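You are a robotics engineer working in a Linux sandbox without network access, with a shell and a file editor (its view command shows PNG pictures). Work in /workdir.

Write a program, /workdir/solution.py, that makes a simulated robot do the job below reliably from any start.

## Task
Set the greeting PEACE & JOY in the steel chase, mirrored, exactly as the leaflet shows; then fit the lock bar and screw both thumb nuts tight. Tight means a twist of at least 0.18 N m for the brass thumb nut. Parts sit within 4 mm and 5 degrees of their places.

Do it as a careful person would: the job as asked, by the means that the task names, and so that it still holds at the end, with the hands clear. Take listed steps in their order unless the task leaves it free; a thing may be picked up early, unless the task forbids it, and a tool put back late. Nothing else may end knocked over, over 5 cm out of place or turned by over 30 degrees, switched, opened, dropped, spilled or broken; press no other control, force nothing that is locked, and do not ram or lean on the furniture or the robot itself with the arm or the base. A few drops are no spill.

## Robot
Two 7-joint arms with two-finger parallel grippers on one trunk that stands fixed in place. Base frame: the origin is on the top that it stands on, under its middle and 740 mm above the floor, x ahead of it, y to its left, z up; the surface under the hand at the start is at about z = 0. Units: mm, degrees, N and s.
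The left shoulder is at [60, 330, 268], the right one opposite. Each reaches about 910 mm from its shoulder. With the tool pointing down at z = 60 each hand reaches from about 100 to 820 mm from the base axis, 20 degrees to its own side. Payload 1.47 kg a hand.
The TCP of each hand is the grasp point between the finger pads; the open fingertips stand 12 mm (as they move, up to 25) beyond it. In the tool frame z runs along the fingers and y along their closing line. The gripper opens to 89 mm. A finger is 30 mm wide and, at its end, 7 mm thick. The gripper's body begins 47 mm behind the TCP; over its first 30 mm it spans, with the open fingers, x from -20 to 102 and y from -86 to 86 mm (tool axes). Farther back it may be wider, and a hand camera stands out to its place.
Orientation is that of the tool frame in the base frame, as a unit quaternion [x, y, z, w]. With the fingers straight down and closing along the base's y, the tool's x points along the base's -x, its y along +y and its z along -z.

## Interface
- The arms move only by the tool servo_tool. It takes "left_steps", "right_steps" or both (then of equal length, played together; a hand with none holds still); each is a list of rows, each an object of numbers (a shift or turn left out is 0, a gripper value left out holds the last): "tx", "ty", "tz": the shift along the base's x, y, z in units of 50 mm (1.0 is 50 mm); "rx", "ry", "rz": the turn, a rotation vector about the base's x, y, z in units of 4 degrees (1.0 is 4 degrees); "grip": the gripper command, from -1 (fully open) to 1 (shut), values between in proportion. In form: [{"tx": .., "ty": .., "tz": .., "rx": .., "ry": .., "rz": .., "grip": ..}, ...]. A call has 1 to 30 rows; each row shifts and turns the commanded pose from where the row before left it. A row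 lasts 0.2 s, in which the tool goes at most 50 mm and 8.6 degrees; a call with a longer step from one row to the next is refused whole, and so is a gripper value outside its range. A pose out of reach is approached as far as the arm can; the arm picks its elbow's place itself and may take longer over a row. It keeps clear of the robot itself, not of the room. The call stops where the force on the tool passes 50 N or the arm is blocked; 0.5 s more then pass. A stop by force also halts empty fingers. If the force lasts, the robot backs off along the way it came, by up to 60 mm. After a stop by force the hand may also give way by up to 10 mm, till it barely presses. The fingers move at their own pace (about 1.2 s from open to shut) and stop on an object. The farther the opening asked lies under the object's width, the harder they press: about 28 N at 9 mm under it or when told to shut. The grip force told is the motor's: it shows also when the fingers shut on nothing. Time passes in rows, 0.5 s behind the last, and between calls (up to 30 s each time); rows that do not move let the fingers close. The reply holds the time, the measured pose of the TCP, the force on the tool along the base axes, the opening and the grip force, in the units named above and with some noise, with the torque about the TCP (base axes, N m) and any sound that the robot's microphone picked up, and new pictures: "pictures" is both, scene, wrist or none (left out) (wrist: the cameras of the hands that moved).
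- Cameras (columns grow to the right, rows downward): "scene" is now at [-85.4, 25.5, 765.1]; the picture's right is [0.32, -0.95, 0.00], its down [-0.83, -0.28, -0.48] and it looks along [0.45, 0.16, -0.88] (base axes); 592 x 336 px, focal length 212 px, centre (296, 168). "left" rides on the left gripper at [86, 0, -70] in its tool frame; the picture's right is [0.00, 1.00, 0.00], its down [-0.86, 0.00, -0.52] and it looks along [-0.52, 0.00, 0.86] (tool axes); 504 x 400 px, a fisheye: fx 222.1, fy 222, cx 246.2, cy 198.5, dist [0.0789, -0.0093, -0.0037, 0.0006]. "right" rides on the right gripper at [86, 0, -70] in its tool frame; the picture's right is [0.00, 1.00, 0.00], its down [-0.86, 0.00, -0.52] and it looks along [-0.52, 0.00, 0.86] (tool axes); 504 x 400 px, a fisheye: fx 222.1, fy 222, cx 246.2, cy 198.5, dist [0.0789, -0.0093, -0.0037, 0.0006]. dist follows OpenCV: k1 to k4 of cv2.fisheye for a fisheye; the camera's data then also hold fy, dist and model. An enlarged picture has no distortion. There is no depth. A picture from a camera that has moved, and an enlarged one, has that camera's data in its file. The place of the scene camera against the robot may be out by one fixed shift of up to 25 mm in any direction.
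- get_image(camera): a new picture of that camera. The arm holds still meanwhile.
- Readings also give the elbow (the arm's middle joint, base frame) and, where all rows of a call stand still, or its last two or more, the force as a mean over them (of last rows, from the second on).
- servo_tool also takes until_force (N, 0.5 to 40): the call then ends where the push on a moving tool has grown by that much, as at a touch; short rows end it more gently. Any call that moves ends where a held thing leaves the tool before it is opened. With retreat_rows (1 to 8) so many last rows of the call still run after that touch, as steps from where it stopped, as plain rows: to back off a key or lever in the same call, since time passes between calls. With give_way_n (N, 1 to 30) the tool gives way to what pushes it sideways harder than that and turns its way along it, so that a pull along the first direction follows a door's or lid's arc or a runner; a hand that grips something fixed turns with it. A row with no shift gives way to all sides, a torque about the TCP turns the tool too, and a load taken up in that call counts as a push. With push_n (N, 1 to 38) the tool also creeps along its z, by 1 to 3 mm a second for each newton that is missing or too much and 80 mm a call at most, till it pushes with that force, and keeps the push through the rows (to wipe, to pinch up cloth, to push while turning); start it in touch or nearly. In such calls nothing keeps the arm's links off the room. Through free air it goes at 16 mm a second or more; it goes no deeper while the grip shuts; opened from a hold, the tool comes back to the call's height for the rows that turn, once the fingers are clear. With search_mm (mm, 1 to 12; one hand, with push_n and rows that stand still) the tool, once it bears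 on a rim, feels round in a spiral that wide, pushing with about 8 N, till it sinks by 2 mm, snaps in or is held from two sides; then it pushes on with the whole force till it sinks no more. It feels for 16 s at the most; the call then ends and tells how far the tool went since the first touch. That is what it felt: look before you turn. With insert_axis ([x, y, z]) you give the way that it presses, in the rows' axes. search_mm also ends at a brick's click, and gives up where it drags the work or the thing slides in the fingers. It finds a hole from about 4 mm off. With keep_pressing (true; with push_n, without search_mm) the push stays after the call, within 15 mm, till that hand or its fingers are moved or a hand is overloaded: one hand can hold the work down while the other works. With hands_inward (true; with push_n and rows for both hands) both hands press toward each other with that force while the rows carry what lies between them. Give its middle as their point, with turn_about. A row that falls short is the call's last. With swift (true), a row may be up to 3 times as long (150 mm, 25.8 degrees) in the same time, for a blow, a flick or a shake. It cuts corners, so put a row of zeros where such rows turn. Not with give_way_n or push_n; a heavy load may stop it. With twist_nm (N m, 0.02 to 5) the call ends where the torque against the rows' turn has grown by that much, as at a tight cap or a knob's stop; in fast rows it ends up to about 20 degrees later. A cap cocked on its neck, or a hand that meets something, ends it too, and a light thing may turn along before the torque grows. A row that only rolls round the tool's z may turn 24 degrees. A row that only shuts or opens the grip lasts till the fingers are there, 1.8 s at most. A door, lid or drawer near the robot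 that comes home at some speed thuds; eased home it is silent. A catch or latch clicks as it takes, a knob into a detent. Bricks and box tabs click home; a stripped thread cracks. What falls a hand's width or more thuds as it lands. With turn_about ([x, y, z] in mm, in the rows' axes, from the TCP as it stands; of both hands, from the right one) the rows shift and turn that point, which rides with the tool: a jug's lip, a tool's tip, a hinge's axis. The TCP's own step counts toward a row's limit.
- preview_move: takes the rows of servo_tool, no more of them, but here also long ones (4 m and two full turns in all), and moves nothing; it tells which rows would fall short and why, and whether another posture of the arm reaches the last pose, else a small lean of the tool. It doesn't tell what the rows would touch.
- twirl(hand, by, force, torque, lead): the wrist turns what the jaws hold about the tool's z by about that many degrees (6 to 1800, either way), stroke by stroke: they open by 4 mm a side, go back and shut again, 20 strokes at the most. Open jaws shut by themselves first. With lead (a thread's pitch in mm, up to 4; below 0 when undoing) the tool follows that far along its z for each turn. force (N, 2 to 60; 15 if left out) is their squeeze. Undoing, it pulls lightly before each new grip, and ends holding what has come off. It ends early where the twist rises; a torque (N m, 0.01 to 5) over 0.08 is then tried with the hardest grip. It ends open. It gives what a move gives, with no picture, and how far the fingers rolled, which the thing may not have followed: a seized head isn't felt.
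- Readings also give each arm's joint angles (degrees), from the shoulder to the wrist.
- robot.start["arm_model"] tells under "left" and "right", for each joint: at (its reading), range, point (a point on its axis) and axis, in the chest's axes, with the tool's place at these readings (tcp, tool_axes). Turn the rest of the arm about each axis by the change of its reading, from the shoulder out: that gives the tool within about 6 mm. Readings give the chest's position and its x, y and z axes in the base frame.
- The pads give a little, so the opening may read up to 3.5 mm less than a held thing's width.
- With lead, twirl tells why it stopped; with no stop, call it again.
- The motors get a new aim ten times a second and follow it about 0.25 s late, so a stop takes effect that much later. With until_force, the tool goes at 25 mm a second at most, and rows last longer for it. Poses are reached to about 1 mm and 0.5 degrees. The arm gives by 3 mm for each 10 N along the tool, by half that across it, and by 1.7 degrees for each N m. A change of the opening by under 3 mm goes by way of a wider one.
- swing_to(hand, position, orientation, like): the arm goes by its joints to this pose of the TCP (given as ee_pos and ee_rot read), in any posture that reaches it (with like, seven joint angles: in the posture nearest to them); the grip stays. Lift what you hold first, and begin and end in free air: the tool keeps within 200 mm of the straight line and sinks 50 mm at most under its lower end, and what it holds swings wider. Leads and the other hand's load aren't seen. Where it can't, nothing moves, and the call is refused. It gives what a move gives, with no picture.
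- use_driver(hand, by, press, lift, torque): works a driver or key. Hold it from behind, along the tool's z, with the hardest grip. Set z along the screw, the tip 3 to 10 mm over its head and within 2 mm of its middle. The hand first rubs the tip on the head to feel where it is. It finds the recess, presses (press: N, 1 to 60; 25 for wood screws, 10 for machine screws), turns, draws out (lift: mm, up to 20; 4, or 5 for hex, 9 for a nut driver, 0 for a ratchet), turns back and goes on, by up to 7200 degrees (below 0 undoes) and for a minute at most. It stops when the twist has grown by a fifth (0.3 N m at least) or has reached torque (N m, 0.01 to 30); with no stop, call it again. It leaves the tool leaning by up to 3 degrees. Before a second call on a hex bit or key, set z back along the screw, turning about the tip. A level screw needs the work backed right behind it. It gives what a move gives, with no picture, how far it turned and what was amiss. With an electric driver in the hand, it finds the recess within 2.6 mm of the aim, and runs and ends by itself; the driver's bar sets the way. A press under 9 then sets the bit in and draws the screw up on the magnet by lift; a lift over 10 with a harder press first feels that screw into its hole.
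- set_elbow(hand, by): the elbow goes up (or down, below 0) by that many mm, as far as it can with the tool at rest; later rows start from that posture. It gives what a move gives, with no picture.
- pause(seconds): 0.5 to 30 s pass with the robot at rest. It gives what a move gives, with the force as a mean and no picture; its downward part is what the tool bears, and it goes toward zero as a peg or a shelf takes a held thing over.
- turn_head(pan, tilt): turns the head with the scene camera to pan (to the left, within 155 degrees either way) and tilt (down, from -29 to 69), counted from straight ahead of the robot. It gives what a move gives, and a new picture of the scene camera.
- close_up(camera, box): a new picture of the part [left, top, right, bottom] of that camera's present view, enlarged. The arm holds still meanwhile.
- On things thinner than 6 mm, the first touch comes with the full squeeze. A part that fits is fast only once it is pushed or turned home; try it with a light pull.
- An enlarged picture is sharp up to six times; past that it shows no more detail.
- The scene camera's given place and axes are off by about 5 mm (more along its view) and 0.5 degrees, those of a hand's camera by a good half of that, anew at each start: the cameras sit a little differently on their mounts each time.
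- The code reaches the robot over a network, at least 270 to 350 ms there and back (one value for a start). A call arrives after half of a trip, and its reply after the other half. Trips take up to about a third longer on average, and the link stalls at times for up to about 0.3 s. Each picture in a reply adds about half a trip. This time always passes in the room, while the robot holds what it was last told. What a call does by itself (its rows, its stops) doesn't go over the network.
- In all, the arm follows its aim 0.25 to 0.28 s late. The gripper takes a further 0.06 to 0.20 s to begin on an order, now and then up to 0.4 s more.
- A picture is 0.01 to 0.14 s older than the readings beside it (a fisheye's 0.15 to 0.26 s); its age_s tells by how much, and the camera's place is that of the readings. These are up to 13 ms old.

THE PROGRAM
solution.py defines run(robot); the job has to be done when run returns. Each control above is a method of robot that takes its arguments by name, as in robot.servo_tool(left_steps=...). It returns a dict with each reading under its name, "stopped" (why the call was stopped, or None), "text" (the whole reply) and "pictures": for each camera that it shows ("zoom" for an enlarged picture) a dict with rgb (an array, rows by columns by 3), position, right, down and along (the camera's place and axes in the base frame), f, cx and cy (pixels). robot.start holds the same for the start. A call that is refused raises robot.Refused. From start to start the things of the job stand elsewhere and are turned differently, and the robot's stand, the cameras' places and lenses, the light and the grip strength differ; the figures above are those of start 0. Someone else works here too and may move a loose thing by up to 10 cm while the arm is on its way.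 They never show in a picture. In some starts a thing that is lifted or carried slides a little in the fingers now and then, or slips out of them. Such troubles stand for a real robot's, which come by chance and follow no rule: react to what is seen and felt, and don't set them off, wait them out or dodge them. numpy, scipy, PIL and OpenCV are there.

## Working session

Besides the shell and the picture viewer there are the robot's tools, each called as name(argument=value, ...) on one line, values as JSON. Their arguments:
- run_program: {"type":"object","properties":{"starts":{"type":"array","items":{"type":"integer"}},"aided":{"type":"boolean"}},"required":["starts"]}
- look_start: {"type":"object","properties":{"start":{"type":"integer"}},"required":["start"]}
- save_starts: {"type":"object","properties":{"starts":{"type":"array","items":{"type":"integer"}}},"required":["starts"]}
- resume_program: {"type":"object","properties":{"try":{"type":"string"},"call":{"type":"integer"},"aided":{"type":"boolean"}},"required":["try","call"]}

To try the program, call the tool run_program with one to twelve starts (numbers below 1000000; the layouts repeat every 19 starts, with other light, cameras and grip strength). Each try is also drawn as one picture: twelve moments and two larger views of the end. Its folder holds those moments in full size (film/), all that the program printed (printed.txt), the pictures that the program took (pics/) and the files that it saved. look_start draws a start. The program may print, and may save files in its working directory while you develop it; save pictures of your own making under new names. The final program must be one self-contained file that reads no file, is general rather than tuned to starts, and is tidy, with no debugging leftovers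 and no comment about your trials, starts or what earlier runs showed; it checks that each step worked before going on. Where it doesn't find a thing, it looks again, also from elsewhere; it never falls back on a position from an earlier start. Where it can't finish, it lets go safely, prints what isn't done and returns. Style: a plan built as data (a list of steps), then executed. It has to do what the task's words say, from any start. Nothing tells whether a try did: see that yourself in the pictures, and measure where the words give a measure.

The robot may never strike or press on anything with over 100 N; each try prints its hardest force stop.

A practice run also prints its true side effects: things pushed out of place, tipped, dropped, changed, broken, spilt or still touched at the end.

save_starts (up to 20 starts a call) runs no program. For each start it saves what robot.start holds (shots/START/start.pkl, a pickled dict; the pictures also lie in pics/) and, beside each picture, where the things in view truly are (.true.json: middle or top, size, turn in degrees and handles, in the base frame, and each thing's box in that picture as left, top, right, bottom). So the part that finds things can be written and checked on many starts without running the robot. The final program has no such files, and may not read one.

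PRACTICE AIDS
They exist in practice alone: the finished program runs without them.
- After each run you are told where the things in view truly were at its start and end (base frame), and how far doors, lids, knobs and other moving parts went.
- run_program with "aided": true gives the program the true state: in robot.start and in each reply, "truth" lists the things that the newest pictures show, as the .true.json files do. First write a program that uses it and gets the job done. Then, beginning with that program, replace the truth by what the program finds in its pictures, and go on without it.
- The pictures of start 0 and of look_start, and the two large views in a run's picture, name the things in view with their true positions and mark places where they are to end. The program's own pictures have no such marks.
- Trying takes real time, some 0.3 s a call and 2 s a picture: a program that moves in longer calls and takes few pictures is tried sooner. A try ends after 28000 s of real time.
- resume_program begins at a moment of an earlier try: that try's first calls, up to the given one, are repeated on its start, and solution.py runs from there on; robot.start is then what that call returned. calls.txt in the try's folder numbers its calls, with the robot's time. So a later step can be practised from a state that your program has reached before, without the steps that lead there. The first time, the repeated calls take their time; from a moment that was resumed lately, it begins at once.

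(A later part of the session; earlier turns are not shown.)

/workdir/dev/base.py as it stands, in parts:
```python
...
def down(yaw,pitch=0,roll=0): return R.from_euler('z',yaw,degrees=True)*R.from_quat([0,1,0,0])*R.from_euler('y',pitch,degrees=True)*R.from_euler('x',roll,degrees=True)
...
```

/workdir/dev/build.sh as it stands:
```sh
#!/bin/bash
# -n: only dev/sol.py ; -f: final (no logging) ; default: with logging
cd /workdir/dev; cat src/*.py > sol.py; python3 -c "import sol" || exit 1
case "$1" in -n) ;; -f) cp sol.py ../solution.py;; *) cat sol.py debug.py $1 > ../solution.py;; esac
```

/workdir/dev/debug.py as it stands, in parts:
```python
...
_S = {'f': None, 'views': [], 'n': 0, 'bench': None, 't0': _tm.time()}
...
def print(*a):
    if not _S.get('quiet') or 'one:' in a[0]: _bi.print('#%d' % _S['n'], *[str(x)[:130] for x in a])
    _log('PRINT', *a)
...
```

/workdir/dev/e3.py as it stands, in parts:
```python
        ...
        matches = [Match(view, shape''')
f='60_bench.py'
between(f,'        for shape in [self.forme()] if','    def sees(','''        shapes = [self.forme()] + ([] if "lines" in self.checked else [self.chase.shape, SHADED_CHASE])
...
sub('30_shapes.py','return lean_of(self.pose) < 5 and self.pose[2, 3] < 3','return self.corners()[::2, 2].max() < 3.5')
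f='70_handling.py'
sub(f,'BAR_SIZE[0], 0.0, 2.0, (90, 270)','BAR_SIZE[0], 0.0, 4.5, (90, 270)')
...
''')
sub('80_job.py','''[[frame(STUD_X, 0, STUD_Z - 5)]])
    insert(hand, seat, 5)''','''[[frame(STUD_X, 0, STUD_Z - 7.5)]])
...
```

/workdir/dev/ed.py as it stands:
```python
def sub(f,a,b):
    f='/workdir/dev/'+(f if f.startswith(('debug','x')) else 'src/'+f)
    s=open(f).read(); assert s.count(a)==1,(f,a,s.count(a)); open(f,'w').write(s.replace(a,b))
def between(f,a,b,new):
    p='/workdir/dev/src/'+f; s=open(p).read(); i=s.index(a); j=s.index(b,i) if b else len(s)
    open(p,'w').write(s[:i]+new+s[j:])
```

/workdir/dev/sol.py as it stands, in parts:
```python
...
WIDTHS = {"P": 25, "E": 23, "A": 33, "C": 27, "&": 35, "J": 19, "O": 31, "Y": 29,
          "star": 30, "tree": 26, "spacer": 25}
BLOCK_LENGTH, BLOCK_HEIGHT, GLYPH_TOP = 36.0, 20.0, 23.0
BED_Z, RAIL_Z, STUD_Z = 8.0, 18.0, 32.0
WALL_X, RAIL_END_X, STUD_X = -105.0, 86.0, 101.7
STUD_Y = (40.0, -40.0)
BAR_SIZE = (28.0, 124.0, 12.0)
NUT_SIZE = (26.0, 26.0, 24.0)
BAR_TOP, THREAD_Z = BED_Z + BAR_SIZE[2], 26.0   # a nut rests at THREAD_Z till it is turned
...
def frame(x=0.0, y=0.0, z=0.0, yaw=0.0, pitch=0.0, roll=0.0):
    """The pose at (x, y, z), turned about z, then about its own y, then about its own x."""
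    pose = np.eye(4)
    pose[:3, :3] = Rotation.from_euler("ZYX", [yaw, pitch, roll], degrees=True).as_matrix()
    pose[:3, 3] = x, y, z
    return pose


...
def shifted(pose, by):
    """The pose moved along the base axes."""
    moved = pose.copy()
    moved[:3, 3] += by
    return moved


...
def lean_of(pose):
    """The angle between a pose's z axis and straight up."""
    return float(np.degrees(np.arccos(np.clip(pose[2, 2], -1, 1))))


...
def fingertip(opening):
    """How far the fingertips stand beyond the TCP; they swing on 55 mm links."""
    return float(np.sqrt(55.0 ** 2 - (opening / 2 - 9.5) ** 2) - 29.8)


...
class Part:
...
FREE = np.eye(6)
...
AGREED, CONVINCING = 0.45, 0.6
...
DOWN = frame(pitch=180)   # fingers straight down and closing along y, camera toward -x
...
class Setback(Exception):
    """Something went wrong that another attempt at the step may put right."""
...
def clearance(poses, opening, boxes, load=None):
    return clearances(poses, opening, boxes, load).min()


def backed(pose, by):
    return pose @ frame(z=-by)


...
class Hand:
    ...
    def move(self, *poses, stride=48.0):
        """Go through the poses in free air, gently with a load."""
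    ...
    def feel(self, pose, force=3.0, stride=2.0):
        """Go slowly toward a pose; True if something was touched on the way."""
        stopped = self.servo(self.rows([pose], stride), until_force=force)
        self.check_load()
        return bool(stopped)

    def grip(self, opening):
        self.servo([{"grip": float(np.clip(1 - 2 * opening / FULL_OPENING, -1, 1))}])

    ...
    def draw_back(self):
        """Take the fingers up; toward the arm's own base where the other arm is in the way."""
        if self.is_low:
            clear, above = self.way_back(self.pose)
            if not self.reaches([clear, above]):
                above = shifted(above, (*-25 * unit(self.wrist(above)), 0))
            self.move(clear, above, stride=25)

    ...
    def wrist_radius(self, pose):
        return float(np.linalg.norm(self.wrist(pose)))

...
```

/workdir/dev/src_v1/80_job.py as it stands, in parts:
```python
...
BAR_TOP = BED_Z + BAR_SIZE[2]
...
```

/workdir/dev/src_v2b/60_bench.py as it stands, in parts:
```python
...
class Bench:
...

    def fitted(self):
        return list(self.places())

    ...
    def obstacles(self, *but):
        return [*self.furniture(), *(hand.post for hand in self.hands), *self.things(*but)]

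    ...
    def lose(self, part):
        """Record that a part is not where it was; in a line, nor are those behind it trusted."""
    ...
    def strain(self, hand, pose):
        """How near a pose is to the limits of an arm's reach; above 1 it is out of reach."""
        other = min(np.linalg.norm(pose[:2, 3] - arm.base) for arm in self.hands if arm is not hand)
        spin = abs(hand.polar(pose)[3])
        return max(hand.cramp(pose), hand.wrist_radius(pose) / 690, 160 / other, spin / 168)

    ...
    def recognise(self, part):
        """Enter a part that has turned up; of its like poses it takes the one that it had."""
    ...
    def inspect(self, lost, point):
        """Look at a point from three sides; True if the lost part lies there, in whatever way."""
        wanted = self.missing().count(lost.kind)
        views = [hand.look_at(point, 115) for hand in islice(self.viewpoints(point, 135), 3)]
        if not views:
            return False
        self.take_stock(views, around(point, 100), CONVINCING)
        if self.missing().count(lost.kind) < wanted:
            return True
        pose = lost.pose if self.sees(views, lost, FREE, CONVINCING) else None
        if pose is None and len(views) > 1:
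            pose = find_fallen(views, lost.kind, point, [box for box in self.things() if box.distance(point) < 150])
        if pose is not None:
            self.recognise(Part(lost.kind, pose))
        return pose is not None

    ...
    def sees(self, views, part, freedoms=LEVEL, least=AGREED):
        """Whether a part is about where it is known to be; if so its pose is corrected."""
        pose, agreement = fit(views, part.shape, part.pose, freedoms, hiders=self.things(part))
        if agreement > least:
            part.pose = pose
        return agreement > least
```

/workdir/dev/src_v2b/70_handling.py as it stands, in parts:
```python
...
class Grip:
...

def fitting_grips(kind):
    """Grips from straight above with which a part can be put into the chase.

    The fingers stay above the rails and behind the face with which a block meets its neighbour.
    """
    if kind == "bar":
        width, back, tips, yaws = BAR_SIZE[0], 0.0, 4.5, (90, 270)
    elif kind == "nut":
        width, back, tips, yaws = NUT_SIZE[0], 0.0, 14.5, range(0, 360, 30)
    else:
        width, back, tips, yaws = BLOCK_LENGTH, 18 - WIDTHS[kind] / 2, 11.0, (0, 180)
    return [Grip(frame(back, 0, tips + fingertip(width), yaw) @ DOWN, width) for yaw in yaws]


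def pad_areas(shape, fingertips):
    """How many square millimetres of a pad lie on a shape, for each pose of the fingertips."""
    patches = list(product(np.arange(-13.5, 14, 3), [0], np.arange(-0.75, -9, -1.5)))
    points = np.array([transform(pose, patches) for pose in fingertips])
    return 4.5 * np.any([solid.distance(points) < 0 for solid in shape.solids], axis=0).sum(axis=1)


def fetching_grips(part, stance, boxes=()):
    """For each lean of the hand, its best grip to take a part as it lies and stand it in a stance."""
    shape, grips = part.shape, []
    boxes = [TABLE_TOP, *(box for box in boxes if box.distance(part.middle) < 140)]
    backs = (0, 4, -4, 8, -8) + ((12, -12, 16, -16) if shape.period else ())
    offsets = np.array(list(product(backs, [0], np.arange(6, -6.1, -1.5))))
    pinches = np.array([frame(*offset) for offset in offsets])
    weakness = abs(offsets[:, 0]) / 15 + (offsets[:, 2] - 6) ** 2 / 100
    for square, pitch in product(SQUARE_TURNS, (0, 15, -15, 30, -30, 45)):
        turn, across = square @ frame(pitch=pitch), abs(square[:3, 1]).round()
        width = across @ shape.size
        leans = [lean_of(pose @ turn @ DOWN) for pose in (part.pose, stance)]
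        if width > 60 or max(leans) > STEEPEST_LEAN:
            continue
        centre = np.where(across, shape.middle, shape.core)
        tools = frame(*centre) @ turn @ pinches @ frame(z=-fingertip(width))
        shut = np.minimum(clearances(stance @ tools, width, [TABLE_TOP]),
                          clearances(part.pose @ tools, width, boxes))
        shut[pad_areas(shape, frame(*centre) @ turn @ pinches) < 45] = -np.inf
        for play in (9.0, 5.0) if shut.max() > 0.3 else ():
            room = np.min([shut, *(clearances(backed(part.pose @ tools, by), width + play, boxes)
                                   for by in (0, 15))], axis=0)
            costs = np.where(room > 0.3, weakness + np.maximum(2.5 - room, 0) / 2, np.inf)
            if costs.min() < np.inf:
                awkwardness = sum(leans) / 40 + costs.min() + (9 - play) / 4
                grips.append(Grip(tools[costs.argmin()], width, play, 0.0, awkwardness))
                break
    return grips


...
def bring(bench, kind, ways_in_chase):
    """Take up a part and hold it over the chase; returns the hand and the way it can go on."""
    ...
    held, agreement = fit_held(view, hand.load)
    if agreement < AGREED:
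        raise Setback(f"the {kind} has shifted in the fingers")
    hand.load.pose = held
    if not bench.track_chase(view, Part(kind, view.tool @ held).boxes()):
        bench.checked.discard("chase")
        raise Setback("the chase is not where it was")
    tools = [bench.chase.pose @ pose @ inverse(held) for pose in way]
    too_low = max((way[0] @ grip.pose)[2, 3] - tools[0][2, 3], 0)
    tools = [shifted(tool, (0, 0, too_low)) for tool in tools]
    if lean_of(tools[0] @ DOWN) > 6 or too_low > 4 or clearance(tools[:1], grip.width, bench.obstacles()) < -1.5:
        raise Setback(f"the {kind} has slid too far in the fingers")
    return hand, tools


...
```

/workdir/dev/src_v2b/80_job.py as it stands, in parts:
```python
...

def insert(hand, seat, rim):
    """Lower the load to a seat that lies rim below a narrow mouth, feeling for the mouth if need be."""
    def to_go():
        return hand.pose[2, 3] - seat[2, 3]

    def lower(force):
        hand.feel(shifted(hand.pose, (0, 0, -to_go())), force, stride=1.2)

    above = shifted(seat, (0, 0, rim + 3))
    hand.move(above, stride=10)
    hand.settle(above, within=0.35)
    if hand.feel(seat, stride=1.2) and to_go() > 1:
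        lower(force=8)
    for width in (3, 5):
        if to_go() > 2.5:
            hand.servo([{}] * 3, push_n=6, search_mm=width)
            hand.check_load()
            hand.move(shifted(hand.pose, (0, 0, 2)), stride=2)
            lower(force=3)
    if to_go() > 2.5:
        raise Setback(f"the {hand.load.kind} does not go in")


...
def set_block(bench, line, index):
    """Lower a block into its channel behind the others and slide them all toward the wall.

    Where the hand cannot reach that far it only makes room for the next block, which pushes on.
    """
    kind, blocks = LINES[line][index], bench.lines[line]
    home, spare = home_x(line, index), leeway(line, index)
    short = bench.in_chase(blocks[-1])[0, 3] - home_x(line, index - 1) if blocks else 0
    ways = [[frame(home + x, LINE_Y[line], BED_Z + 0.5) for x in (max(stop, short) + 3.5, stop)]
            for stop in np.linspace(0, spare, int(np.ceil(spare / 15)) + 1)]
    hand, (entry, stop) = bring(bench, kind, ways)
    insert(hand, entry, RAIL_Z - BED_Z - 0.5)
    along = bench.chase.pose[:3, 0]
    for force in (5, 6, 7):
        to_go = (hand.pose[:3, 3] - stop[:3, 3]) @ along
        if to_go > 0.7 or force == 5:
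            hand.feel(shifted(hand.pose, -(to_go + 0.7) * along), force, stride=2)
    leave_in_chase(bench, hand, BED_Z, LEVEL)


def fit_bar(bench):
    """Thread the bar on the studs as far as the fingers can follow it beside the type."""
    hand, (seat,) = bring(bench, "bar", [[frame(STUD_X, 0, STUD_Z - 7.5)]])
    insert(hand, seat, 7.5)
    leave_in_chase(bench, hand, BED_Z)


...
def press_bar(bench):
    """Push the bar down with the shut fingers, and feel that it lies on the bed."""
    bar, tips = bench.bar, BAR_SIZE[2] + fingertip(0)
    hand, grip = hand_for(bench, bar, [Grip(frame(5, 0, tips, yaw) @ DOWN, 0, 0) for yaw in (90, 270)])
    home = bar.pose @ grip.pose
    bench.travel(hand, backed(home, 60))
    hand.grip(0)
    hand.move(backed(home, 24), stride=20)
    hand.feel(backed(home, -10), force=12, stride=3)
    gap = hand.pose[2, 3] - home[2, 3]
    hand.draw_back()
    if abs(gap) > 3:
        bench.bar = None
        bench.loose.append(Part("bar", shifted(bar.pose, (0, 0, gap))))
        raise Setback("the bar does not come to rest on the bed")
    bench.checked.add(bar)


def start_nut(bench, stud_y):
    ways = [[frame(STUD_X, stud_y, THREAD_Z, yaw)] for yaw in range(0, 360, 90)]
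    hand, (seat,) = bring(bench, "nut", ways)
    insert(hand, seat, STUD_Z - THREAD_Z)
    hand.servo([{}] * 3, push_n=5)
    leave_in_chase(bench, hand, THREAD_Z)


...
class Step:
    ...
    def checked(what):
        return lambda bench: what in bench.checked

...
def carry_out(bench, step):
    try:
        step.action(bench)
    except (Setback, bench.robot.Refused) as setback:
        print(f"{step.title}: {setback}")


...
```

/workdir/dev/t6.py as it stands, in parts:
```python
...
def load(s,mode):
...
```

```bash
cd /workdir/dev; cat > e1.py <<'EOF'
from ed import *
between('70_handling.py','def fitting_grips','def pad_areas','''def fitting_grips(kind):
    """Grips with which a part can be put into the chase.

    The fingers stay above the rails and behind the face with which a block meets its neighbour.
    They point straight down; for a chase too near the arm for that, they lean toward its open end.
    """
    if kind == "bar":
        width, back, tips, yaws = BAR_SIZE[0], 0.0, 4.5, (90, 270)
    elif kind == "nut":
        width, back, tips, yaws = NUT_SIZE[0], 0.0, 14.5, range(0, 360, 30)
    else:
        width, back, tips, yaws = BLOCK_LENGTH, 18 - WIDTHS[kind] / 2, 11.0, (0, 180)
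    ends = [(frame(back, 0, tips), 0.0)]
    if kind in WIDTHS:
        ends.append((frame(8, 0, tips - 0.5, pitch=22) @ frame(-15), 1.0))
    return [Grip(end @ frame(0, 0, fingertip(width), yaw) @ DOWN, width, awkwardness=awkwardness)
            for (end, awkwardness), yaw in product(ends, yaws)]


''')
sub('70_handling.py', "patches = list(product(np.arange(-13.5, 14, 3), [0], np.arange(-0.75, -9, -1.5)))", "patches = list(product(np.arange(-12, 13, 3), [0], np.arange(-2.75, -11, -1.5)))")
sub('70_handling.py', "pinches) < 45]", "pinches) < 20]")
sub('70_handling.py', """    too_low = max((way[0] @ grip.pose)[2, 3] - tools[0][2, 3], 0)
    tools = [shifted(tool, (0, 0, too_low)) for tool in tools]
    if lean_of(tools[0] @ DOWN) > 6 or too_low > 4 or clearance(tools[:1], grip.width, bench.obstacles()) < -1.5:
""", """    too_low = max((way[0] @ grip.pose)[2, 3] - tools[0][2, 3], 0)
    tools = [shifted(tool, (0, 0, too_low)) for tool in tools]
    room = clearance(tools[:1], grip.width, bench.obstacles())
    if lean_of(held @ grip.pose) > 6 or too_low > 4.5 or room < -1.5:
""")
sub('60_bench.py', """        other = min(np.linalg.norm(pose[:2, 3] - arm.base) for arm in self.hands if arm is not hand)
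""", """        other = min(arm.wrist_radius(pose) for arm in self.hands if arm is not hand)
""")
sub('60_bench.py', "160 / other", "190 / other")
sub('80_job.py', "push_n=6, search_mm=width)", "push_n=6, search_mm=width, insert_axis=[0, 0, -1])")
between('80_job.py','def insert','    def to_go','''def insert(hand, seat, rim):
    """Lower the hand to a seat that lies rim below a narrow mouth; True if it gets there.

    Where it bears on the rim, it feels round for the mouth.
    """
''')
sub('80_job.py', """    if to_go() > 2.5:
        raise Setback(f"the {hand.load.kind} does not go in")
""", """    return to_go() <= 2.5


def put_in(bench, kind, ways, rim):
    \"\"\"Bring a part and lower it into the chase; returns the hand and the last pose of its way.\"\"\"
    hand, tools = bring(bench, kind, ways)
    if not insert(hand, tools[0], rim):
        raise Setback(f"the {kind} does not go in")
    return hand, tools[-1]
""")
sub('80_job.py', """    hand, (entry, stop) = bring(bench, kind, ways)
    insert(hand, entry, RAIL_Z - BED_Z - 0.5)
""", """    hand, stop = put_in(bench, kind, ways, RAIL_Z - BED_Z - 0.5)
""")
sub('80_job.py', """    hand, (seat,) = bring(bench, "bar", [[frame(STUD_X, 0, STUD_Z - 7.5)]])
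    insert(hand, seat, 7.5)
""", """    hand, _ = put_in(bench, "bar", [[frame(STUD_X, 0, STUD_Z - 7.5)]], 7.5)
""")
sub('80_job.py', """    hand, (seat,) = bring(bench, "nut", ways)
    insert(hand, seat, STUD_Z - THREAD_Z)
""", """    hand, _ = put_in(bench, "nut", ways, STUD_Z - THREAD_Z)
""")
sub('80_job.py', """    hand.move(backed(home, 24), stride=20)
    hand.feel(backed(home, -10), force=12, stride=3)
    gap = hand.pose[2, 3] - home[2, 3]
    hand.draw_back()
    if abs(gap) > 3:
        bench.bar = None
        bench.loose.append(Part("bar", shifted(bar.pose, (0, 0, gap))))
        raise Setback("the bar does not come to rest on the bed")
    bench.checked.add(bar)
""", """    if not insert(hand, home, BAR_SIZE[2] + 3):
        bar.pose = shifted(bar.pose, (0, 0, hand.pose[2, 3] - home[2, 3]))
        bench.bar, bench.loose = None, [*bench.loose, bar]
        raise Setback("the bar sticks on the studs")
    if not hand.feel(backed(home, -6), force=5, stride=1.2):
        bench.lose(bar)
        raise Setback("the bar is not under the fingers")
    hand.draw_back()
    bench.checked.add(bar)
""")
sub('80_job.py', '''"""Push the bar down with the shut fingers, and feel that it lies on the bed."""', '''"""Work the bar past the studs' shoulders with the shut fingers, and feel that it is down."""''')
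sub('60_bench.py', """        pose = lost.pose if self.sees(views, lost, FREE, CONVINCING) else None
""", """        guesses = [lost, *(Part(lost.kind, self.chase.pose @ place) for place in self.stud_places(lost.kind))]
        pose = next((guess.pose for guess in guesses if self.sees(views, guess, FREE, CONVINCING)), None)
""")
sub('60_bench.py', """    def fitted(self):""", """    def stud_places(self, kind):
        \"\"\"Where in the chase a part may have come to hang on free studs.\"\"\"
        return {"bar": [frame(STUD_X, 0, z) for z in (BED_Z, BAR_TOP)],
                "nut": [frame(STUD_X, y, THREAD_Z) for y in STUD_Y if y not in self.nuts]}.get(kind, [])

    def fitted(self):""")
EOF
python3 e1.py; cat > x5.py <<'EOF'
def _run(robot):
    run,n=('020_start22',567) if robot.start['time']<765 else ('020_start29',573)
    robot.start = dict(_pk.load(open('/workdir/shots/14/start.pkl','rb')), **{k:v for k,v in robot.start.items() if k!='pictures'})
    bench=Bench(robot); _S['bench']=bench
    d=[d for d in _pk.load(open(f'/workdir/runs/{run}/views.pkl','rb')) if d['n']==n][0]
    bench.chase=Part('chase',d['chase'])
    for k,p in d['fitted']+d['loose']: bench.recognise(Part(k,p))
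    bench.bar=Part('bar',bench.chase.pose@frame(STUD_X,0,BED_Z))
    carry_out(bench,Step('press',press_bar,None))
    _bi.print(bench.bar in bench.checked)
EOF
./build.sh x5.py
```

```text
  File "/workdir/dev/e1.py", line 86
    sub('80_job.py', '''"""Push the bar down with the shut fingers, and feel that it lies on the bed."""', '''"""Work the bar past the studs' shoulders with the shut fingers, and feel that it is down."""''')
                                                                                                                                                                                                           ^
SyntaxError: unterminated triple-quoted string literal (detected at line 96)
```

resume_program(try="020_start22", call=566, aided=true)

```text
start 22: the program ran to its end; ended at 781 s after 14 calls; force stops 0; side effects: none; picture: runs/022_start22/film.png
truly, at the start (base frame, mm): steel type chase middle [277.0, 220.0, 16.0], turned -106.0 degrees; red star type middle [98.0, 83.0, 12.0], turned -104.0 degrees; letter e type middle [198.0, 396.0, 12.0], turned -96.0 degrees; letter c type middle [453.0, -5.0, 12.0], turned -91.0 degrees; letter a type middle [307.0, 508.0, 12.0], turned -80.0 degrees; letter e type middle [182.0, -23.0, 12.0], turned -120.0 degrees; letter p type middle [336.0, 411.0, 12.0], turned -67.0 degrees; red star type middle [402.0, 522.0, 12.0], turned -63.0 degrees; grey spacer middle [398.0, 409.0, 10.0], turned -105.0 degrees; green tree type middle [340.0, -44.0, 12.0], turned -85.0 degrees; letter y type middle [211.0, 456.0, 12.0], turned -97.0 degrees; letter o type middle [170.0, 38.0, 12.0], turned -123.0 degrees; letter j type middle [235.0, 502.0, 12.0], turned -106.0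 degrees; ampersand type middle [278.0, 28.0, 12.0], turned -103.0 degrees; grey spacer middle [361.0, 36.0, 10.0], turned -92.0 degrees; alloy lock bar middle [430.0, 297.0, 6.0], turned -13.0 degrees
truly, at the end (base frame, mm): steel type chase middle [276.0, 221.0, 16.0], turned -107.0 degrees; red star type middle [284.0, 146.0, 20.0], turned -107.0 degrees; letter e type middle [299.0, 195.0, 20.0], turned -107.0 degrees; letter c type middle [314.0, 250.0, 20.0], turned -107.0 degrees; letter a type middle [306.0, 221.0, 20.0], turned -107.0 degrees; letter e type middle [322.0, 274.0, 20.0], turned -107.0 degrees; letter p type middle [292.0, 172.0, 20.0], turned -107.0 degrees; red star type middle [329.0, 299.0, 20.0], turned -107.0 degrees; grey spacer middle [275.0, 317.0, 18.0], turned -107.0 degrees; green tree type middle [268.0, 293.0, 20.0], turned -107.0 degrees; letter y type middle [261.0, 266.0, 20.0], turned -107.0 degrees; letter o type middle [252.0, 238.0, 20.0], turned -107.0 degrees; letter j type middle [245.0, 214.0, 20.0], turned -107.0 degrees; ampersand type middle [237.0, 188.0, 20.0], turned -107.0 degrees; grey spacer middle [228.0, 160.0, 18.0], turned -107.0 degrees; alloy lock bar middle [247.0, 124.0, 26.0], turned -107.0 degrees
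#14 press: the bar does not come to rest on the bed
False
```

```bash
cd /workdir/runs; grep -v go.move 022_start22/out.txt | cut -c1-330 | head -30
```

```text
== press cpu 1
#10 t775 R press_bar.grip [1] (249.5 119.5 106.0|-16.1 0.1 -0.1)  w 0.0 F [0.4, 0.1, 0.2] J3 16 EY -233  
#11 t777 R press_bar.move [2] (247.9 116.2 67.9|-16.1 0.1 -0.1)  w 0.0 F [-0.1, 0.1, 0.2] J3 16 EY -214  
#12 t779 R press_bar.feel [12, 12] (247.0 117.6 56.4|-16.1 0.1 -0.1)  w 0.0 F [-0.1, -0.5, -0.6] J3 16 EY -208 STOP stopped in row 7 (right hand): touch 
#14 t781 R draw_back.move [3] (246.4 116.2 121.7|-16.0 0.1 0.2)  w 0.0 F [-0.4, 0.1, 0.0] J3 18 EY -241  
PRINT press: the bar does not come to rest on the bed
```

```bash
cd /workdir/dev; sed -i "s/past the studs' shoulders with the shut fingers, and feel that it is down.\"\"\"''')/down the studs with the shut fingers, and feel that it lies on the bed.''')/; s/'''\"\"\"Push the bar down with the shut fingers, and feel that it lies on the bed.\"\"\"', '''\"\"\"Work/'Push the bar down with the shut fingers, and feel that it lies on the bed.', '''Work/" e1.py; sed -n 86p e1.py; python3 e1.py && ./build.sh x5.py && echo built
```

```text
sub('80_job.py', 'Push the bar down with the shut fingers, and feel that it lies on the bed.', '''Work the bar down the studs with the shut fingers, and feel that it lies on the bed.''')
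built
```

resume_program(try="020_start22", call=566, aided=true)

```text
start 22: the program ran to its end; ended at 795 s after 22 calls; force stops 0; side effects: none; picture: runs/023_start22/film.png
truly, at the start (base frame, mm): steel type chase middle [277.0, 220.0, 16.0], turned -106.0 degrees; red star type middle [98.0, 83.0, 12.0], turned -104.0 degrees; letter e type middle [198.0, 396.0, 12.0], turned -96.0 degrees; letter c type middle [453.0, -5.0, 12.0], turned -91.0 degrees; letter a type middle [307.0, 508.0, 12.0], turned -80.0 degrees; letter e type middle [182.0, -23.0, 12.0], turned -120.0 degrees; letter p type middle [336.0, 411.0, 12.0], turned -67.0 degrees; red star type middle [402.0, 522.0, 12.0], turned -63.0 degrees; grey spacer middle [398.0, 409.0, 10.0], turned -105.0 degrees; green tree type middle [340.0, -44.0, 12.0], turned -85.0 degrees; letter y type middle [211.0, 456.0, 12.0], turned -97.0 degrees; letter o type middle [170.0, 38.0, 12.0], turned -123.0 degrees; letter j type middle [235.0, 502.0, 12.0], turned -106.0 degrees; ampersand type middle [278.0, 28.0, 12.0], turned -103.0 degrees; grey spacer middle [361.0, 36.0, 10.0], turned -92.0 degrees; alloy lock bar middle [430.0, 297.0, 6.0], turned -13.0 degrees
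truly, at the end (base frame, mm): steel type chase middle [276.0, 221.0, 16.0], turned -107.0 degrees; red star type middle [284.0, 146.0, 20.0], turned -107.0 degrees; letter e type middle [299.0, 195.0, 20.0], turned -107.0 degrees; letter c type middle [314.0, 250.0, 20.0], turned -107.0 degrees; letter a type middle [306.0, 221.0, 20.0], turned -107.0 degrees; letter e type middle [322.0, 274.0, 20.0], turned -107.0 degrees; letter p type middle [292.0, 172.0, 20.0], turned -107.0 degrees; red star type middle [329.0, 299.0, 20.0], turned -107.0 degrees; grey spacer middle [275.0, 317.0, 18.0], turned -107.0 degrees; green tree type middle [268.0, 293.0, 20.0], turned -107.0 degrees; letter y type middle [261.0, 266.0, 20.0], turned -107.0 degrees; letter o type middle [252.0, 238.0, 20.0], turned -107.0 degrees; letter j type middle [245.0, 214.0, 20.0], turned -107.0 degrees; ampersand type middle [237.0, 188.0, 20.0], turned -107.0 degrees; grey spacer middle [228.0, 160.0, 18.0], turned -107.0 degrees; alloy lock bar middle [247.0, 124.0, 14.0], turned -107.0 degrees
True
```

```bash
cd /workdir/runs; grep -v go.move 023_start22/out.txt | cut -c1-330 | head -30
```

```text
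== press cpu 0
#10 t775 R press_bar.grip [1] (250.1 119.1 105.9|-16.1 0.3 -0.0)  w 0.2 F [-0.3, 0.1, -0.4] J3 16 EY -229  
#11 t777 R insert.move [5] (246.2 115.9 61.5|-16.0 0.0 0.3)  w 0.2 F [0.0, -0.3, 0.5] J3 16 EY -213  
#12 t778 R settle.move [1] (248.1 119.1 62.2|-16.0 -0.3 0.0)  w 0.2 F [0.3, -0.6, 0.3] J3 16 EY -209  
#13 t779 R settle.move [1] (249.4 118.0 63.2|-16.0 0.3 -0.0)  w 0.2 F [0.0, 0.8, -0.4] J3 16 EY -213  
#14 t780 R settle.move [1] (248.0 117.8 62.2|-16.1 -0.0 -0.3)  w 0.2 F [-0.1, 0.3, -0.5] J3 16 EY -212  
#15 t783 R insert.feel [15, 3.0] (247.4 118.7 56.3|-16.0 -0.1 -0.5)  w 0.2 F [0.6, 0.9, 0.9] J3 16 EY -208 STOP stopped in row 7 (right hand): touch 
#16 t784 R lower.feel [10, 8] (247.5 119.1 56.3|-15.9 -0.1 -0.1)  w 0.2 F [1.1, -0.7, 0.8] J3 16 EY -208 STOP stopped in row 4 (right hand): touch 
#17 t789 R press_bar.insert [3, 6, 3, [0, 0, -1]] (249.1 117.2 44.3|-15.9 -0.0 -0.2)  w 0.2 F [0.9, -0.3, 0.4] J3 16 EY -200 STOP stopped in row 3 (right hand): it sank and bears again, or is held from two sides the right tool went since the first touch: [1.5, -2.0, -12.0]
#18 t790 R insert.move [2] (249.2 116.8 46.4|-15.7 0.1 -0.1)  w 0.2 F [0.6, -0.1, -0.1] J3 16 EY -202  
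#19 t792 R lower.feel [2, 3] (249.2 117.2 44.3|-15.7 0.1 -0.1)  w 0.2 F [-0.3, -0.2, 0.7] J3 16 EY -206  
#20 t793 R press_bar.feel [6, 5] (249.0 117.2 44.3|-15.7 0.1 -0.1)  w 0.2 F [0.5, -0.2, 0.3] J3 16 EY -203 STOP stopped in row 4 (right hand): touch 
#22 t795 R draw_back.move [3] (249.6 116.3 108.8|-15.7 0.1 -0.1)  w 0.2 F [-0.4, 0.0, -0.5] J3 18 EY -234  
```

```bash
cd /workdir/dev; cat > x6.py <<'EOF'
_fg=fitting_grips
def fitting_grips(kind):
    g=_fg(kind)
    for x in g: x.awkwardness*=-1
    return g
EOF
./build.sh x6.py
```

```text
(no output)
```

run_program(starts=[50,48,51], aided=true)

```text
start 50: the program ran to its end; ended at 1322 s after 736 calls; force stops 0; side effects: none; picture: runs/024_start50/film.png
truly, at the start (base frame, mm): steel type chase middle [239.0, 259.0, 16.0], turned -100.0 degrees; red star type middle [209.0, 9.0, 12.0], turned -112.0 degrees; letter e type middle [289.0, 426.0, 12.0], turned -98.0 degrees; letter c type middle [409.0, 21.0, 12.0], turned -89.0 degrees; letter a type middle [263.0, 566.0, 12.0], turned -104.0 degrees; letter e type middle [351.0, -20.0, 12.0], turned -73.0 degrees; letter p type middle [281.0, 471.0, 12.0], turned -90.0 degrees; red star type middle [464.0, 431.0, 12.0], turned -90.0 degrees; grey spacer middle [347.0, 457.0, 10.0], turned -96.0 degrees; green tree type middle [284.0, -39.0, 12.0], turned -54.0 degrees; letter y type middle [187.0, 548.0, 12.0], turned -105.0 degrees; letter o type middle [283.0, 88.0, 12.0], turned -79.0 degrees; letter j type middle [195.0, 473.0, 12.0], turned -88.0 degrees; ampersand type middle [345.0, 72.0, 12.0], turned -73.0 degrees; grey spacer middle [388.0, 148.0, 10.0], turned -89.0 degrees; alloy lock bar middle [456.0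, 319.0, 6.0], turned -12.0 degrees
truly, at the end (base frame, mm): steel type chase middle [239.0, 259.0, 16.0], turned -100.0 degrees; red star type middle [255.0, 185.0, 20.0], turned -100.0 degrees; letter e type middle [263.0, 236.0, 20.0], turned -100.0 degrees; letter c type middle [274.0, 293.0, 20.0], turned -100.0 degrees; letter a type middle [268.0, 263.0, 20.0], turned -100.0 degrees; letter e type middle [278.0, 317.0, 20.0], turned -100.0 degrees; letter p type middle [259.0, 213.0, 20.0], turned -100.0 degrees; red star type middle [282.0, 343.0, 20.0], turned -100.0 degrees; grey spacer middle [198.0, 193.0, 18.0], turned -100.0 degrees; green tree type middle [223.0, 330.0, 20.0], turned -100.0 degrees; letter y type middle [218.0, 303.0, 20.0], turned -100.0 degrees; letter o type middle [213.0, 274.0, 20.0], turned -100.0 degrees; letter j type middle [208.0, 249.0, 20.0], turned -100.0 degrees; ampersand type middle [203.0, 223.0, 20.0], turned -100.0 degrees; grey spacer middle [227.0, 355.0, 18.0], turned -100.0 degrees; alloy lock bar middle [221.0, 160.0, 14.0], turned -100.0 degrees
#102 set E as block 2 of line 1: the E slipped out of the fingers
#736 Done: the greeting is set and locked.

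start 48: the program ran to its end; ended at 1197 s after 690 calls; force stops 0; side effects: none; picture: runs/024_start48/film.png
truly, at the start (base frame, mm): steel type chase middle [229.0, 274.0, 16.0], turned -64.0 degrees; red star type middle [205.0, 16.0, 12.0], turned -90.0 degrees; letter e type middle [242.0, 464.0, 12.0], turned -69.0 degrees; letter c type middle [454.0, 94.0, 12.0], turned -83.0 degrees; letter a type middle [260.0, 565.0, 12.0], turned -82.0 degrees; letter e type middle [309.0, 70.0, 12.0], turned -82.0 degrees; letter p type middle [336.0, 461.0, 12.0], turned -105.0 degrees; red star type middle [328.0, 565.0, 12.0], turned -55.0 degrees; grey spacer middle [413.0, 438.0, 10.0], turned -83.0 degrees; green tree type middle [340.0, -15.0, 12.0], turned -78.0 degrees; letter y type middle [143.0, 486.0, 12.0], turned -104.0 degrees; letter o type middle [232.0, 82.0, 12.0], turned -118.0 degrees; letter j type middle [289.0, 514.0, 12.0], turned -88.0 degrees; ampersand type middle [381.0, 216.0, 12.0], turned -100.0 degrees; grey spacer middle [366.0, 86.0, 10.0], turned -83.0 degrees; alloy lock bar middle [377.0, 338.0, 6.0], turned 4.0 degrees
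truly, at the end (base frame, mm): steel type chase middle [229.0, 274.0, 16.0], turned -64.0 degrees; red star type middle [285.0, 223.0, 20.0], turned -64.0 degrees; letter e type middle [263.0, 269.0, 20.0], turned -64.0 degrees; letter c type middle [238.0, 322.0, 20.0], turned -64.0 degrees; letter a type middle [251.0, 295.0, 20.0], turned -64.0 degrees; letter e type middle [228.0, 344.0, 20.0], turned -64.0 degrees; letter p type middle [273.0, 248.0, 20.0], turned -64.0 degrees; red star type middle [216.0, 368.0, 20.0], turned -64.0 degrees; grey spacer middle [164.0, 345.0, 18.0], turned -64.0 degrees; green tree type middle [175.0, 322.0, 20.0], turned -64.0 degrees; letter y type middle [187.0, 297.0, 20.0], turned -64.0 degrees; letter o type middle [200.0, 271.0, 20.0], turned -64.0 degrees; letter j type middle [210.0, 248.0, 20.0], turned -64.0 degrees; ampersand type middle [222.0, 224.0, 20.0], turned -64.0 degrees; grey spacer middle [235.0, 196.0, 18.0], turned -64.0 degrees; alloy lock bar middle [273.0, 182.0, 14.0], turned -64.0 degrees
#444 set & as block 6 of line 2: the & is not where it should be
#690 Done: the greeting is set and locked.

start 51: the program ran to its end; ended at 1199 s after 646 calls; force stops 0; side effects: none; picture: runs/024_start51/film.png
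truly, at the start (base frame, mm): steel type chase middle [236.0, 255.0, 16.0], turned -83.0 degrees; red star type middle [152.0, 6.0, 12.0], turned -107.0 degrees; letter e type middle [236.0, 452.0, 12.0], turned -82.0 degrees; letter c type middle [436.0, 60.0, 12.0], turned -116.0 degrees; letter a type middle [361.0, 521.0, 12.0], turned -82.0 degrees; letter e type middle [292.0, -6.0, 12.0], turned -94.0 degrees; letter p type middle [325.0, 431.0, 12.0], turned -79.0 degrees; red star type middle [474.0, 536.0, 12.0], turned -52.0 degrees; grey spacer middle [417.0, 439.0, 10.0], turned -78.0 degrees; green tree type middle [349.0, -26.0, 12.0], turned -93.0 degrees; letter y type middle [107.0, 425.0, 12.0], turned -53.0 degrees; letter o type middle [89.0, 156.0, 12.0], turned -103.0 degrees; letter j type middle [259.0, 498.0, 12.0], turned -119.0 degrees; ampersand type middle [328.0, 76.0, 12.0], turned -82.0 degrees; grey spacer middle [409.0, 159.0, 10.0], turned -62.0 degrees; alloy lock bar middle [398.0, 337.0, 6.0], turned 12.0 degrees
truly, at the end (base frame, mm): steel type chase middle [236.0, 255.0, 16.0], turned -83.0 degrees; red star type middle [272.0, 189.0, 20.0], turned -83.0 degrees; letter e type middle [266.0, 240.0, 20.0], turned -83.0 degrees; letter c type middle [259.0, 297.0, 20.0], turned -83.0 degrees; letter a type middle [262.0, 268.0, 20.0], turned -83.0 degrees; letter e type middle [256.0, 322.0, 20.0], turned -83.0 degrees; letter p type middle [269.0, 217.0, 20.0], turned -83.0 degrees; red star type middle [253.0, 348.0, 20.0], turned -83.0 degrees; grey spacer middle [196.0, 343.0, 18.0], turned -83.0 degrees; green tree type middle [199.0, 318.0, 20.0], turned -83.0 degrees; letter y type middle [203.0, 291.0,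 20.0], turned -83.0 degrees; letter o type middle [206.0, 261.0, 20.0], turned -83.0 degrees; letter j type middle [209.0, 237.0, 20.0], turned -83.0 degrees; ampersand type middle [212.0, 210.0, 20.0], turned -83.0 degrees; grey spacer middle [216.0, 180.0, 18.0], turned -83.0 degrees; alloy lock bar middle [249.0, 155.0, 14.0], turned -83.0 degrees
#646 Done: the greeting is set and locked.
```

```bash
cd /workdir/runs; for d in 024_start*; do echo $d leaning $(grep "set_block.feel" $d/out.txt | grep -E "\|-?[0-9.]+ -?2[0-9]\." | wc -l) searches $(grep -c "insert \[3, 6" $d/out.txt) putdowns $(grep -c put_down.move $d/out.txt); done; for d in 020_start*; do echo $d searches $(grep -c "insert \[3, 6" $d/out.txt) putdowns $(grep -c put_down.move $d/out.txt) twirls $(grep -c tighten_nut $d/out.txt); done;  awk '/== put the upper thumb/{f=1} f' 024_start51/out.txt | grep -v "go.move\|settle" | sed -n '1,32p' | cut -c1-420
```

```text
024_start48 leaning 20 searches 4 putdowns 1
024_start50 leaning 17 searches 2 putdowns 3
024_start51 leaning 13 searches 5 putdowns 2
020_start19 searches 6 putdowns 2 twirls 6
020_start20 searches 0 putdowns 2 twirls 6
020_start21 searches 4 putdowns 0 twirls 6
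020_start22 searches 4 putdowns 2 twirls 6
020_start24 searches 2 putdowns 4 twirls 6
020_start25 searches 4 putdowns 1 twirls 6
020_start26 searches 4 putdowns 1 twirls 6
020_start27 searches 5 putdowns 1 twirls 6
020_start29 searches 3 putdowns 2 twirls 6
020_start30 searches 4 putdowns 2 twirls 6
020_start31 searches 0 putdowns 5 twirls 6
020_start36 searches 4 putdowns 3 twirls 6
== put the upper thumb nut on its stud cpu 26
#541 t747 L reach_for.grip [1] (426.8 242.0 131.4|90.0 0.4 0.2)  w 34.2 F [1.0, 0.4, -0.1] J3 -5 EY 333  
   v542 sees ['nut'] (427.4 240.8 0.0|0.0 0.0 0.0) d (-0.1 -0.2 0.0|0.0 0.0 0.0) a 0.85 
#543 t749 L reach_for.move [3] (427.4 239.9 63.9|90.0 0.2 -0.2)  w 34.2 F [-0.7, -0.2, -0.5] J3 -4 EY 317  
#545 t753 L reach_for.feel [7, 3.0] (427.3 241.2 39.8|90.0 -0.2 -0.1)  w 34.2 F [0.7, -0.8, 1.0] J3 -4 EY 312  
   v546 sees ['nut'] (427.2 240.4 0.0|0.0 0.0 0.0) d (-0.2 -0.4 0.0|0.0 0.0 0.0) a 0.88 
#547 t755 L pick.grip [1] (427.3 241.2 40.0|90.0 -0.2 -0.1)  w 25.5 F [0.4, -0.1, 0.9] J3 -4 EY 309  
#548 t757 L pick.move [3] (427.3 241.8 82.9|90.0 -0.2 -0.1) load (38.7 187.9 42.9|82.7 0.0 0.0) w 25.5 F [0.7, 0.5, 0.1] J3 -4 EY 320  
   v552 fit_held ['nut'] (288.7 158.5 41.4|-82.6 0.1 -0.1) d (0.1 1.4 -1.1|-0.0 0.0 0.2) a 0.94 in chase (102.8 40.0 41.4|0.1 0.1 -0.1)
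   v552 fit_held nut d (0.1 1.4 -1.1|-0.0 0.0 0.2) a 0.94
#553 t763 L insert.move [1] (286.6 160.3 76.5|7.5 -0.3 -0.0) load (101.0 39.2 35.4|0.1 0.1 0.3) w 25.5 F [0.3, -0.4, -0.3] J3 -0 EY 359  
#557 t769 L insert.feel [8, 3.0] (288.5 159.8 67.8|7.2 -0.0 -0.0) load (101.7 40.8 26.7|-0.1 0.1 -0.0) w 25.5 F [1.2, -0.5, -0.1] J3 -0 EY 357  
#558 t770 L <lambda>.start_nut [3, 5] (288.5 159.8 66.4|7.2 -0.1 -0.1) load (101.8 40.9 25.3|-0.1 -0.0 0.1) w 25.5 F [0.6, 0.7, 4.9] J3 -0 EY 353  
#559 t772 L release.grip [1] (288.5 159.8 66.4|7.1 -0.1 -0.1)  w 34.7 F [0.1, -0.4, -0.7] J3 -1 EY 353  
#561 t774 L draw_back.move [3] (287.4 159.7 129.2|7.1 -0.2 -0.2)  w 34.7 F [0.1, -0.5, 0.3] J3 -1 EY 391  
   v562 sees ['nut'] (287.7 159.6 25.9|-82.7 0.0 0.0) d (0.0 -1.3 -0.1|0.0 0.0 0.0) a 0.88 in chase (101.8 39.6 25.9|0.0 0.0 0.0)
== screw the upper thumb nut tight cpu 26
#567 t778 L reach_for.grip [1] (288.2 159.5 155.3|37.6 0.2 0.1)  w 34.7 F [0.3, 1.2, 0.4] J3 5 EY 384  
   v568 sees ['nut'] (287.9 159.9 25.9|-82.7 0.0 0.0) d (-0.3 0.2 0.0|0.0 0.0 0.0) a 0.91 in chase (101.5 39.8 25.9|0.0 0.0 0.0)
#569 t780 L reach_for.move [3] (287.3 159.2 91.2|37.5 0.3 0.2)  w 34.7 F [0.4, 0.2, -0.5] J3 5 EY 360  
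#572 t785 L reach_for.feel [6, 3.0] (287.1 159.9 65.4|37.5 0.2 0.2)  w 34.7 F [0.2, 0.3, 0.1] J3 6 EY 344  
   v573 sees ['nut'] (288.2 159.5 25.9|-82.7 0.0 0.0) d (0.4 0.3 0.0|0.0 0.0 0.0) a 0.90 in chase (101.9 40.1 25.9|0.0 0.0 0.0)
#575 t850 L <lambda>.tighten_nut [1800, 0.3, 1.0] (288.4 159.0 62.1|-53.2 0.2 -0.6)  w 37.8 F [-0.3, 0.5, 0.5] J3 -50 EY 415  fingers rolled: 990.0 | strokes: 7
   v576 sees ['nut'] (288.0 158.8 22.6|-82.7 0.0 0.0) d (0.7 -0.3 -3.3|0.0 0.0 0.0) a 0.94 in chase (102.7 39.7 22.6|0.0 0.0 0.0)
#577 t912 L <lambda>.tighten_nut [1800, 0.3, 1.0] (288.1 159.1 58.7|-53.5 0.4 0.5)  w 37.8 F [-0.5, -0.2, -0.2] J3 -48 EY 412  fingers rolled: 900.0 | strokes: 6
   v578 sees ['nut'] (287.7 158.9 20.2|-82.7 0.0 0.0) d (-0.2 -0.2 -2.4|0.0 0.0 0.0) a 0.94 in chase (102.5 39.5 20.2|0.0 0.0 0.0)
#582 t952 L <lambda>.tighten_nut [1800, 0.3, 1.0] (287.6 159.5 61.1|55.4 0.5 -0.2)  w 37.8 F [-0.9, 0.6, -0.7] J3 -21 EY 374 STOP the twist at the wrist rose to the torque asked for fingers rolled: 300.0 | strokes: 4
   v583 sees ['nut'] (287.8 159.4 20.1|-82.7 0.0 0.0) d (-0.4 0.1 -0.1|0.0 0.0 0.0) a 0.97 in chase (102.0 39.6 20.1|0.0 0.0 0.0)
#585 t954 L draw_back.move [3] (287.4 160.1 126.3|55.4 0.5 -0.4)  w 37.8 F [0.2, 0.1, -0.1] J3 -18 EY 425  
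== put the lower thumb nut on its stud cpu 26
#591 t962 L reach_for.grip [1] (376.8 237.2 130.0|-180.0 0.1 0.2)  w 35.2 F [-0.5, 0.7, -0.3] J3 -6 EY 352  
   v592 sees ['nut'] (377.7 236.9 0.0|0.0 0.0 0.0) d (-0.1 -0.3 0.0|0.0 0.0 0.0) a 0.88 
```

```bash
cd /workdir/dev; ls; wc -l src/*.py; cat build.sh; cat x2.py | head -60
```

```text
W.pkl
a.png
b.png
ba.py
ba_x.npy
base.py
build.sh
cam.py
debug.py
e1.py
e2.py
e3.py
e4.py
e5.py
e6.py
ed.py
glyphs.json
kin.py
lay.png
lay.py
marg.py
mock.py
mont.py
q.py
q2.py
sc.png
sc2.png
sol.py
src
src_v1
src_v2a
src_v2b
stats1.py
surv.py
t.py
t1.py
t10.py
t11.py
t12.py
t2.py
t3.py
t4.py
t5.py
t6.py
t7.py
t8.py
t9.py
vw.py
walls.py
x1.py
x2.py
x3.py
x4.py
x5.py
x6.py
   52 src/10_head.py
   59 src/15_glyphs.py
  130 src/20_geometry.py
  191 src/30_shapes.py
  192 src/40_vision.py
  246 src/45_search.py
  144 src/47_fallen.py
  228 src/50_hand.py
  315 src/60_bench.py
  273 src/70_handling.py
  260 src/80_job.py
 2090 total
#!/bin/bash
# -n: only dev/sol.py ; -f: final (no logging) ; default: with logging
cd /workdir/dev; cat src/*.py > sol.py; python3 -c "import sol" || exit 1
case "$1" in -n) ;; -f) cp sol.py ../solution.py;; *) cat sol.py debug.py $1 > ../solution.py;; esac

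# inject drops while carrying
_S['quiet'] = True
_rng = np.random.default_rng()
_bring, _pick, _servo = bring, pick, Hand.servo
_D = dict(due=None, last=None)
def bring(bench, kind, ways):
    key = (kind, len(bench.fitted()))
    _D['arm'] = _D['last'] != key; _D['last'] = key
    try: return _bring(bench, kind, ways)
    finally: _D['arm'] = False; _D['due'] = None
def pick(bench, hand, part, grip):
    _pick(bench, hand, part, grip)
    if _D.get('arm'): _D['due'] = True; _D['arm'] = False
def _servo2(self, rows, **k):
    if _D['due'] and self.load and not k and (len(rows) < 6 or _rng.random() < 0.75):
        _D['due'] = None
        cut = int(len(rows) * _rng.random() ** 0.6)
        g = float(1 - 2 * (self.load_width + 3) / FULL_OPENING)
        rows = [dict(r) for r in rows[:cut + 1]]
        rows[max(0, cut - _rng.integers(4))]['grip'] = g
        _servo(self, rows + [{}, {}])
        _log('INJECTED DROP', self.load.kind)
        self.readings[f"{self.side}_gripper_width"] = 0.0
        return 'the held thing left the tool'
    return _servo(self, rows, **k)
Hand.servo = _servo2
```

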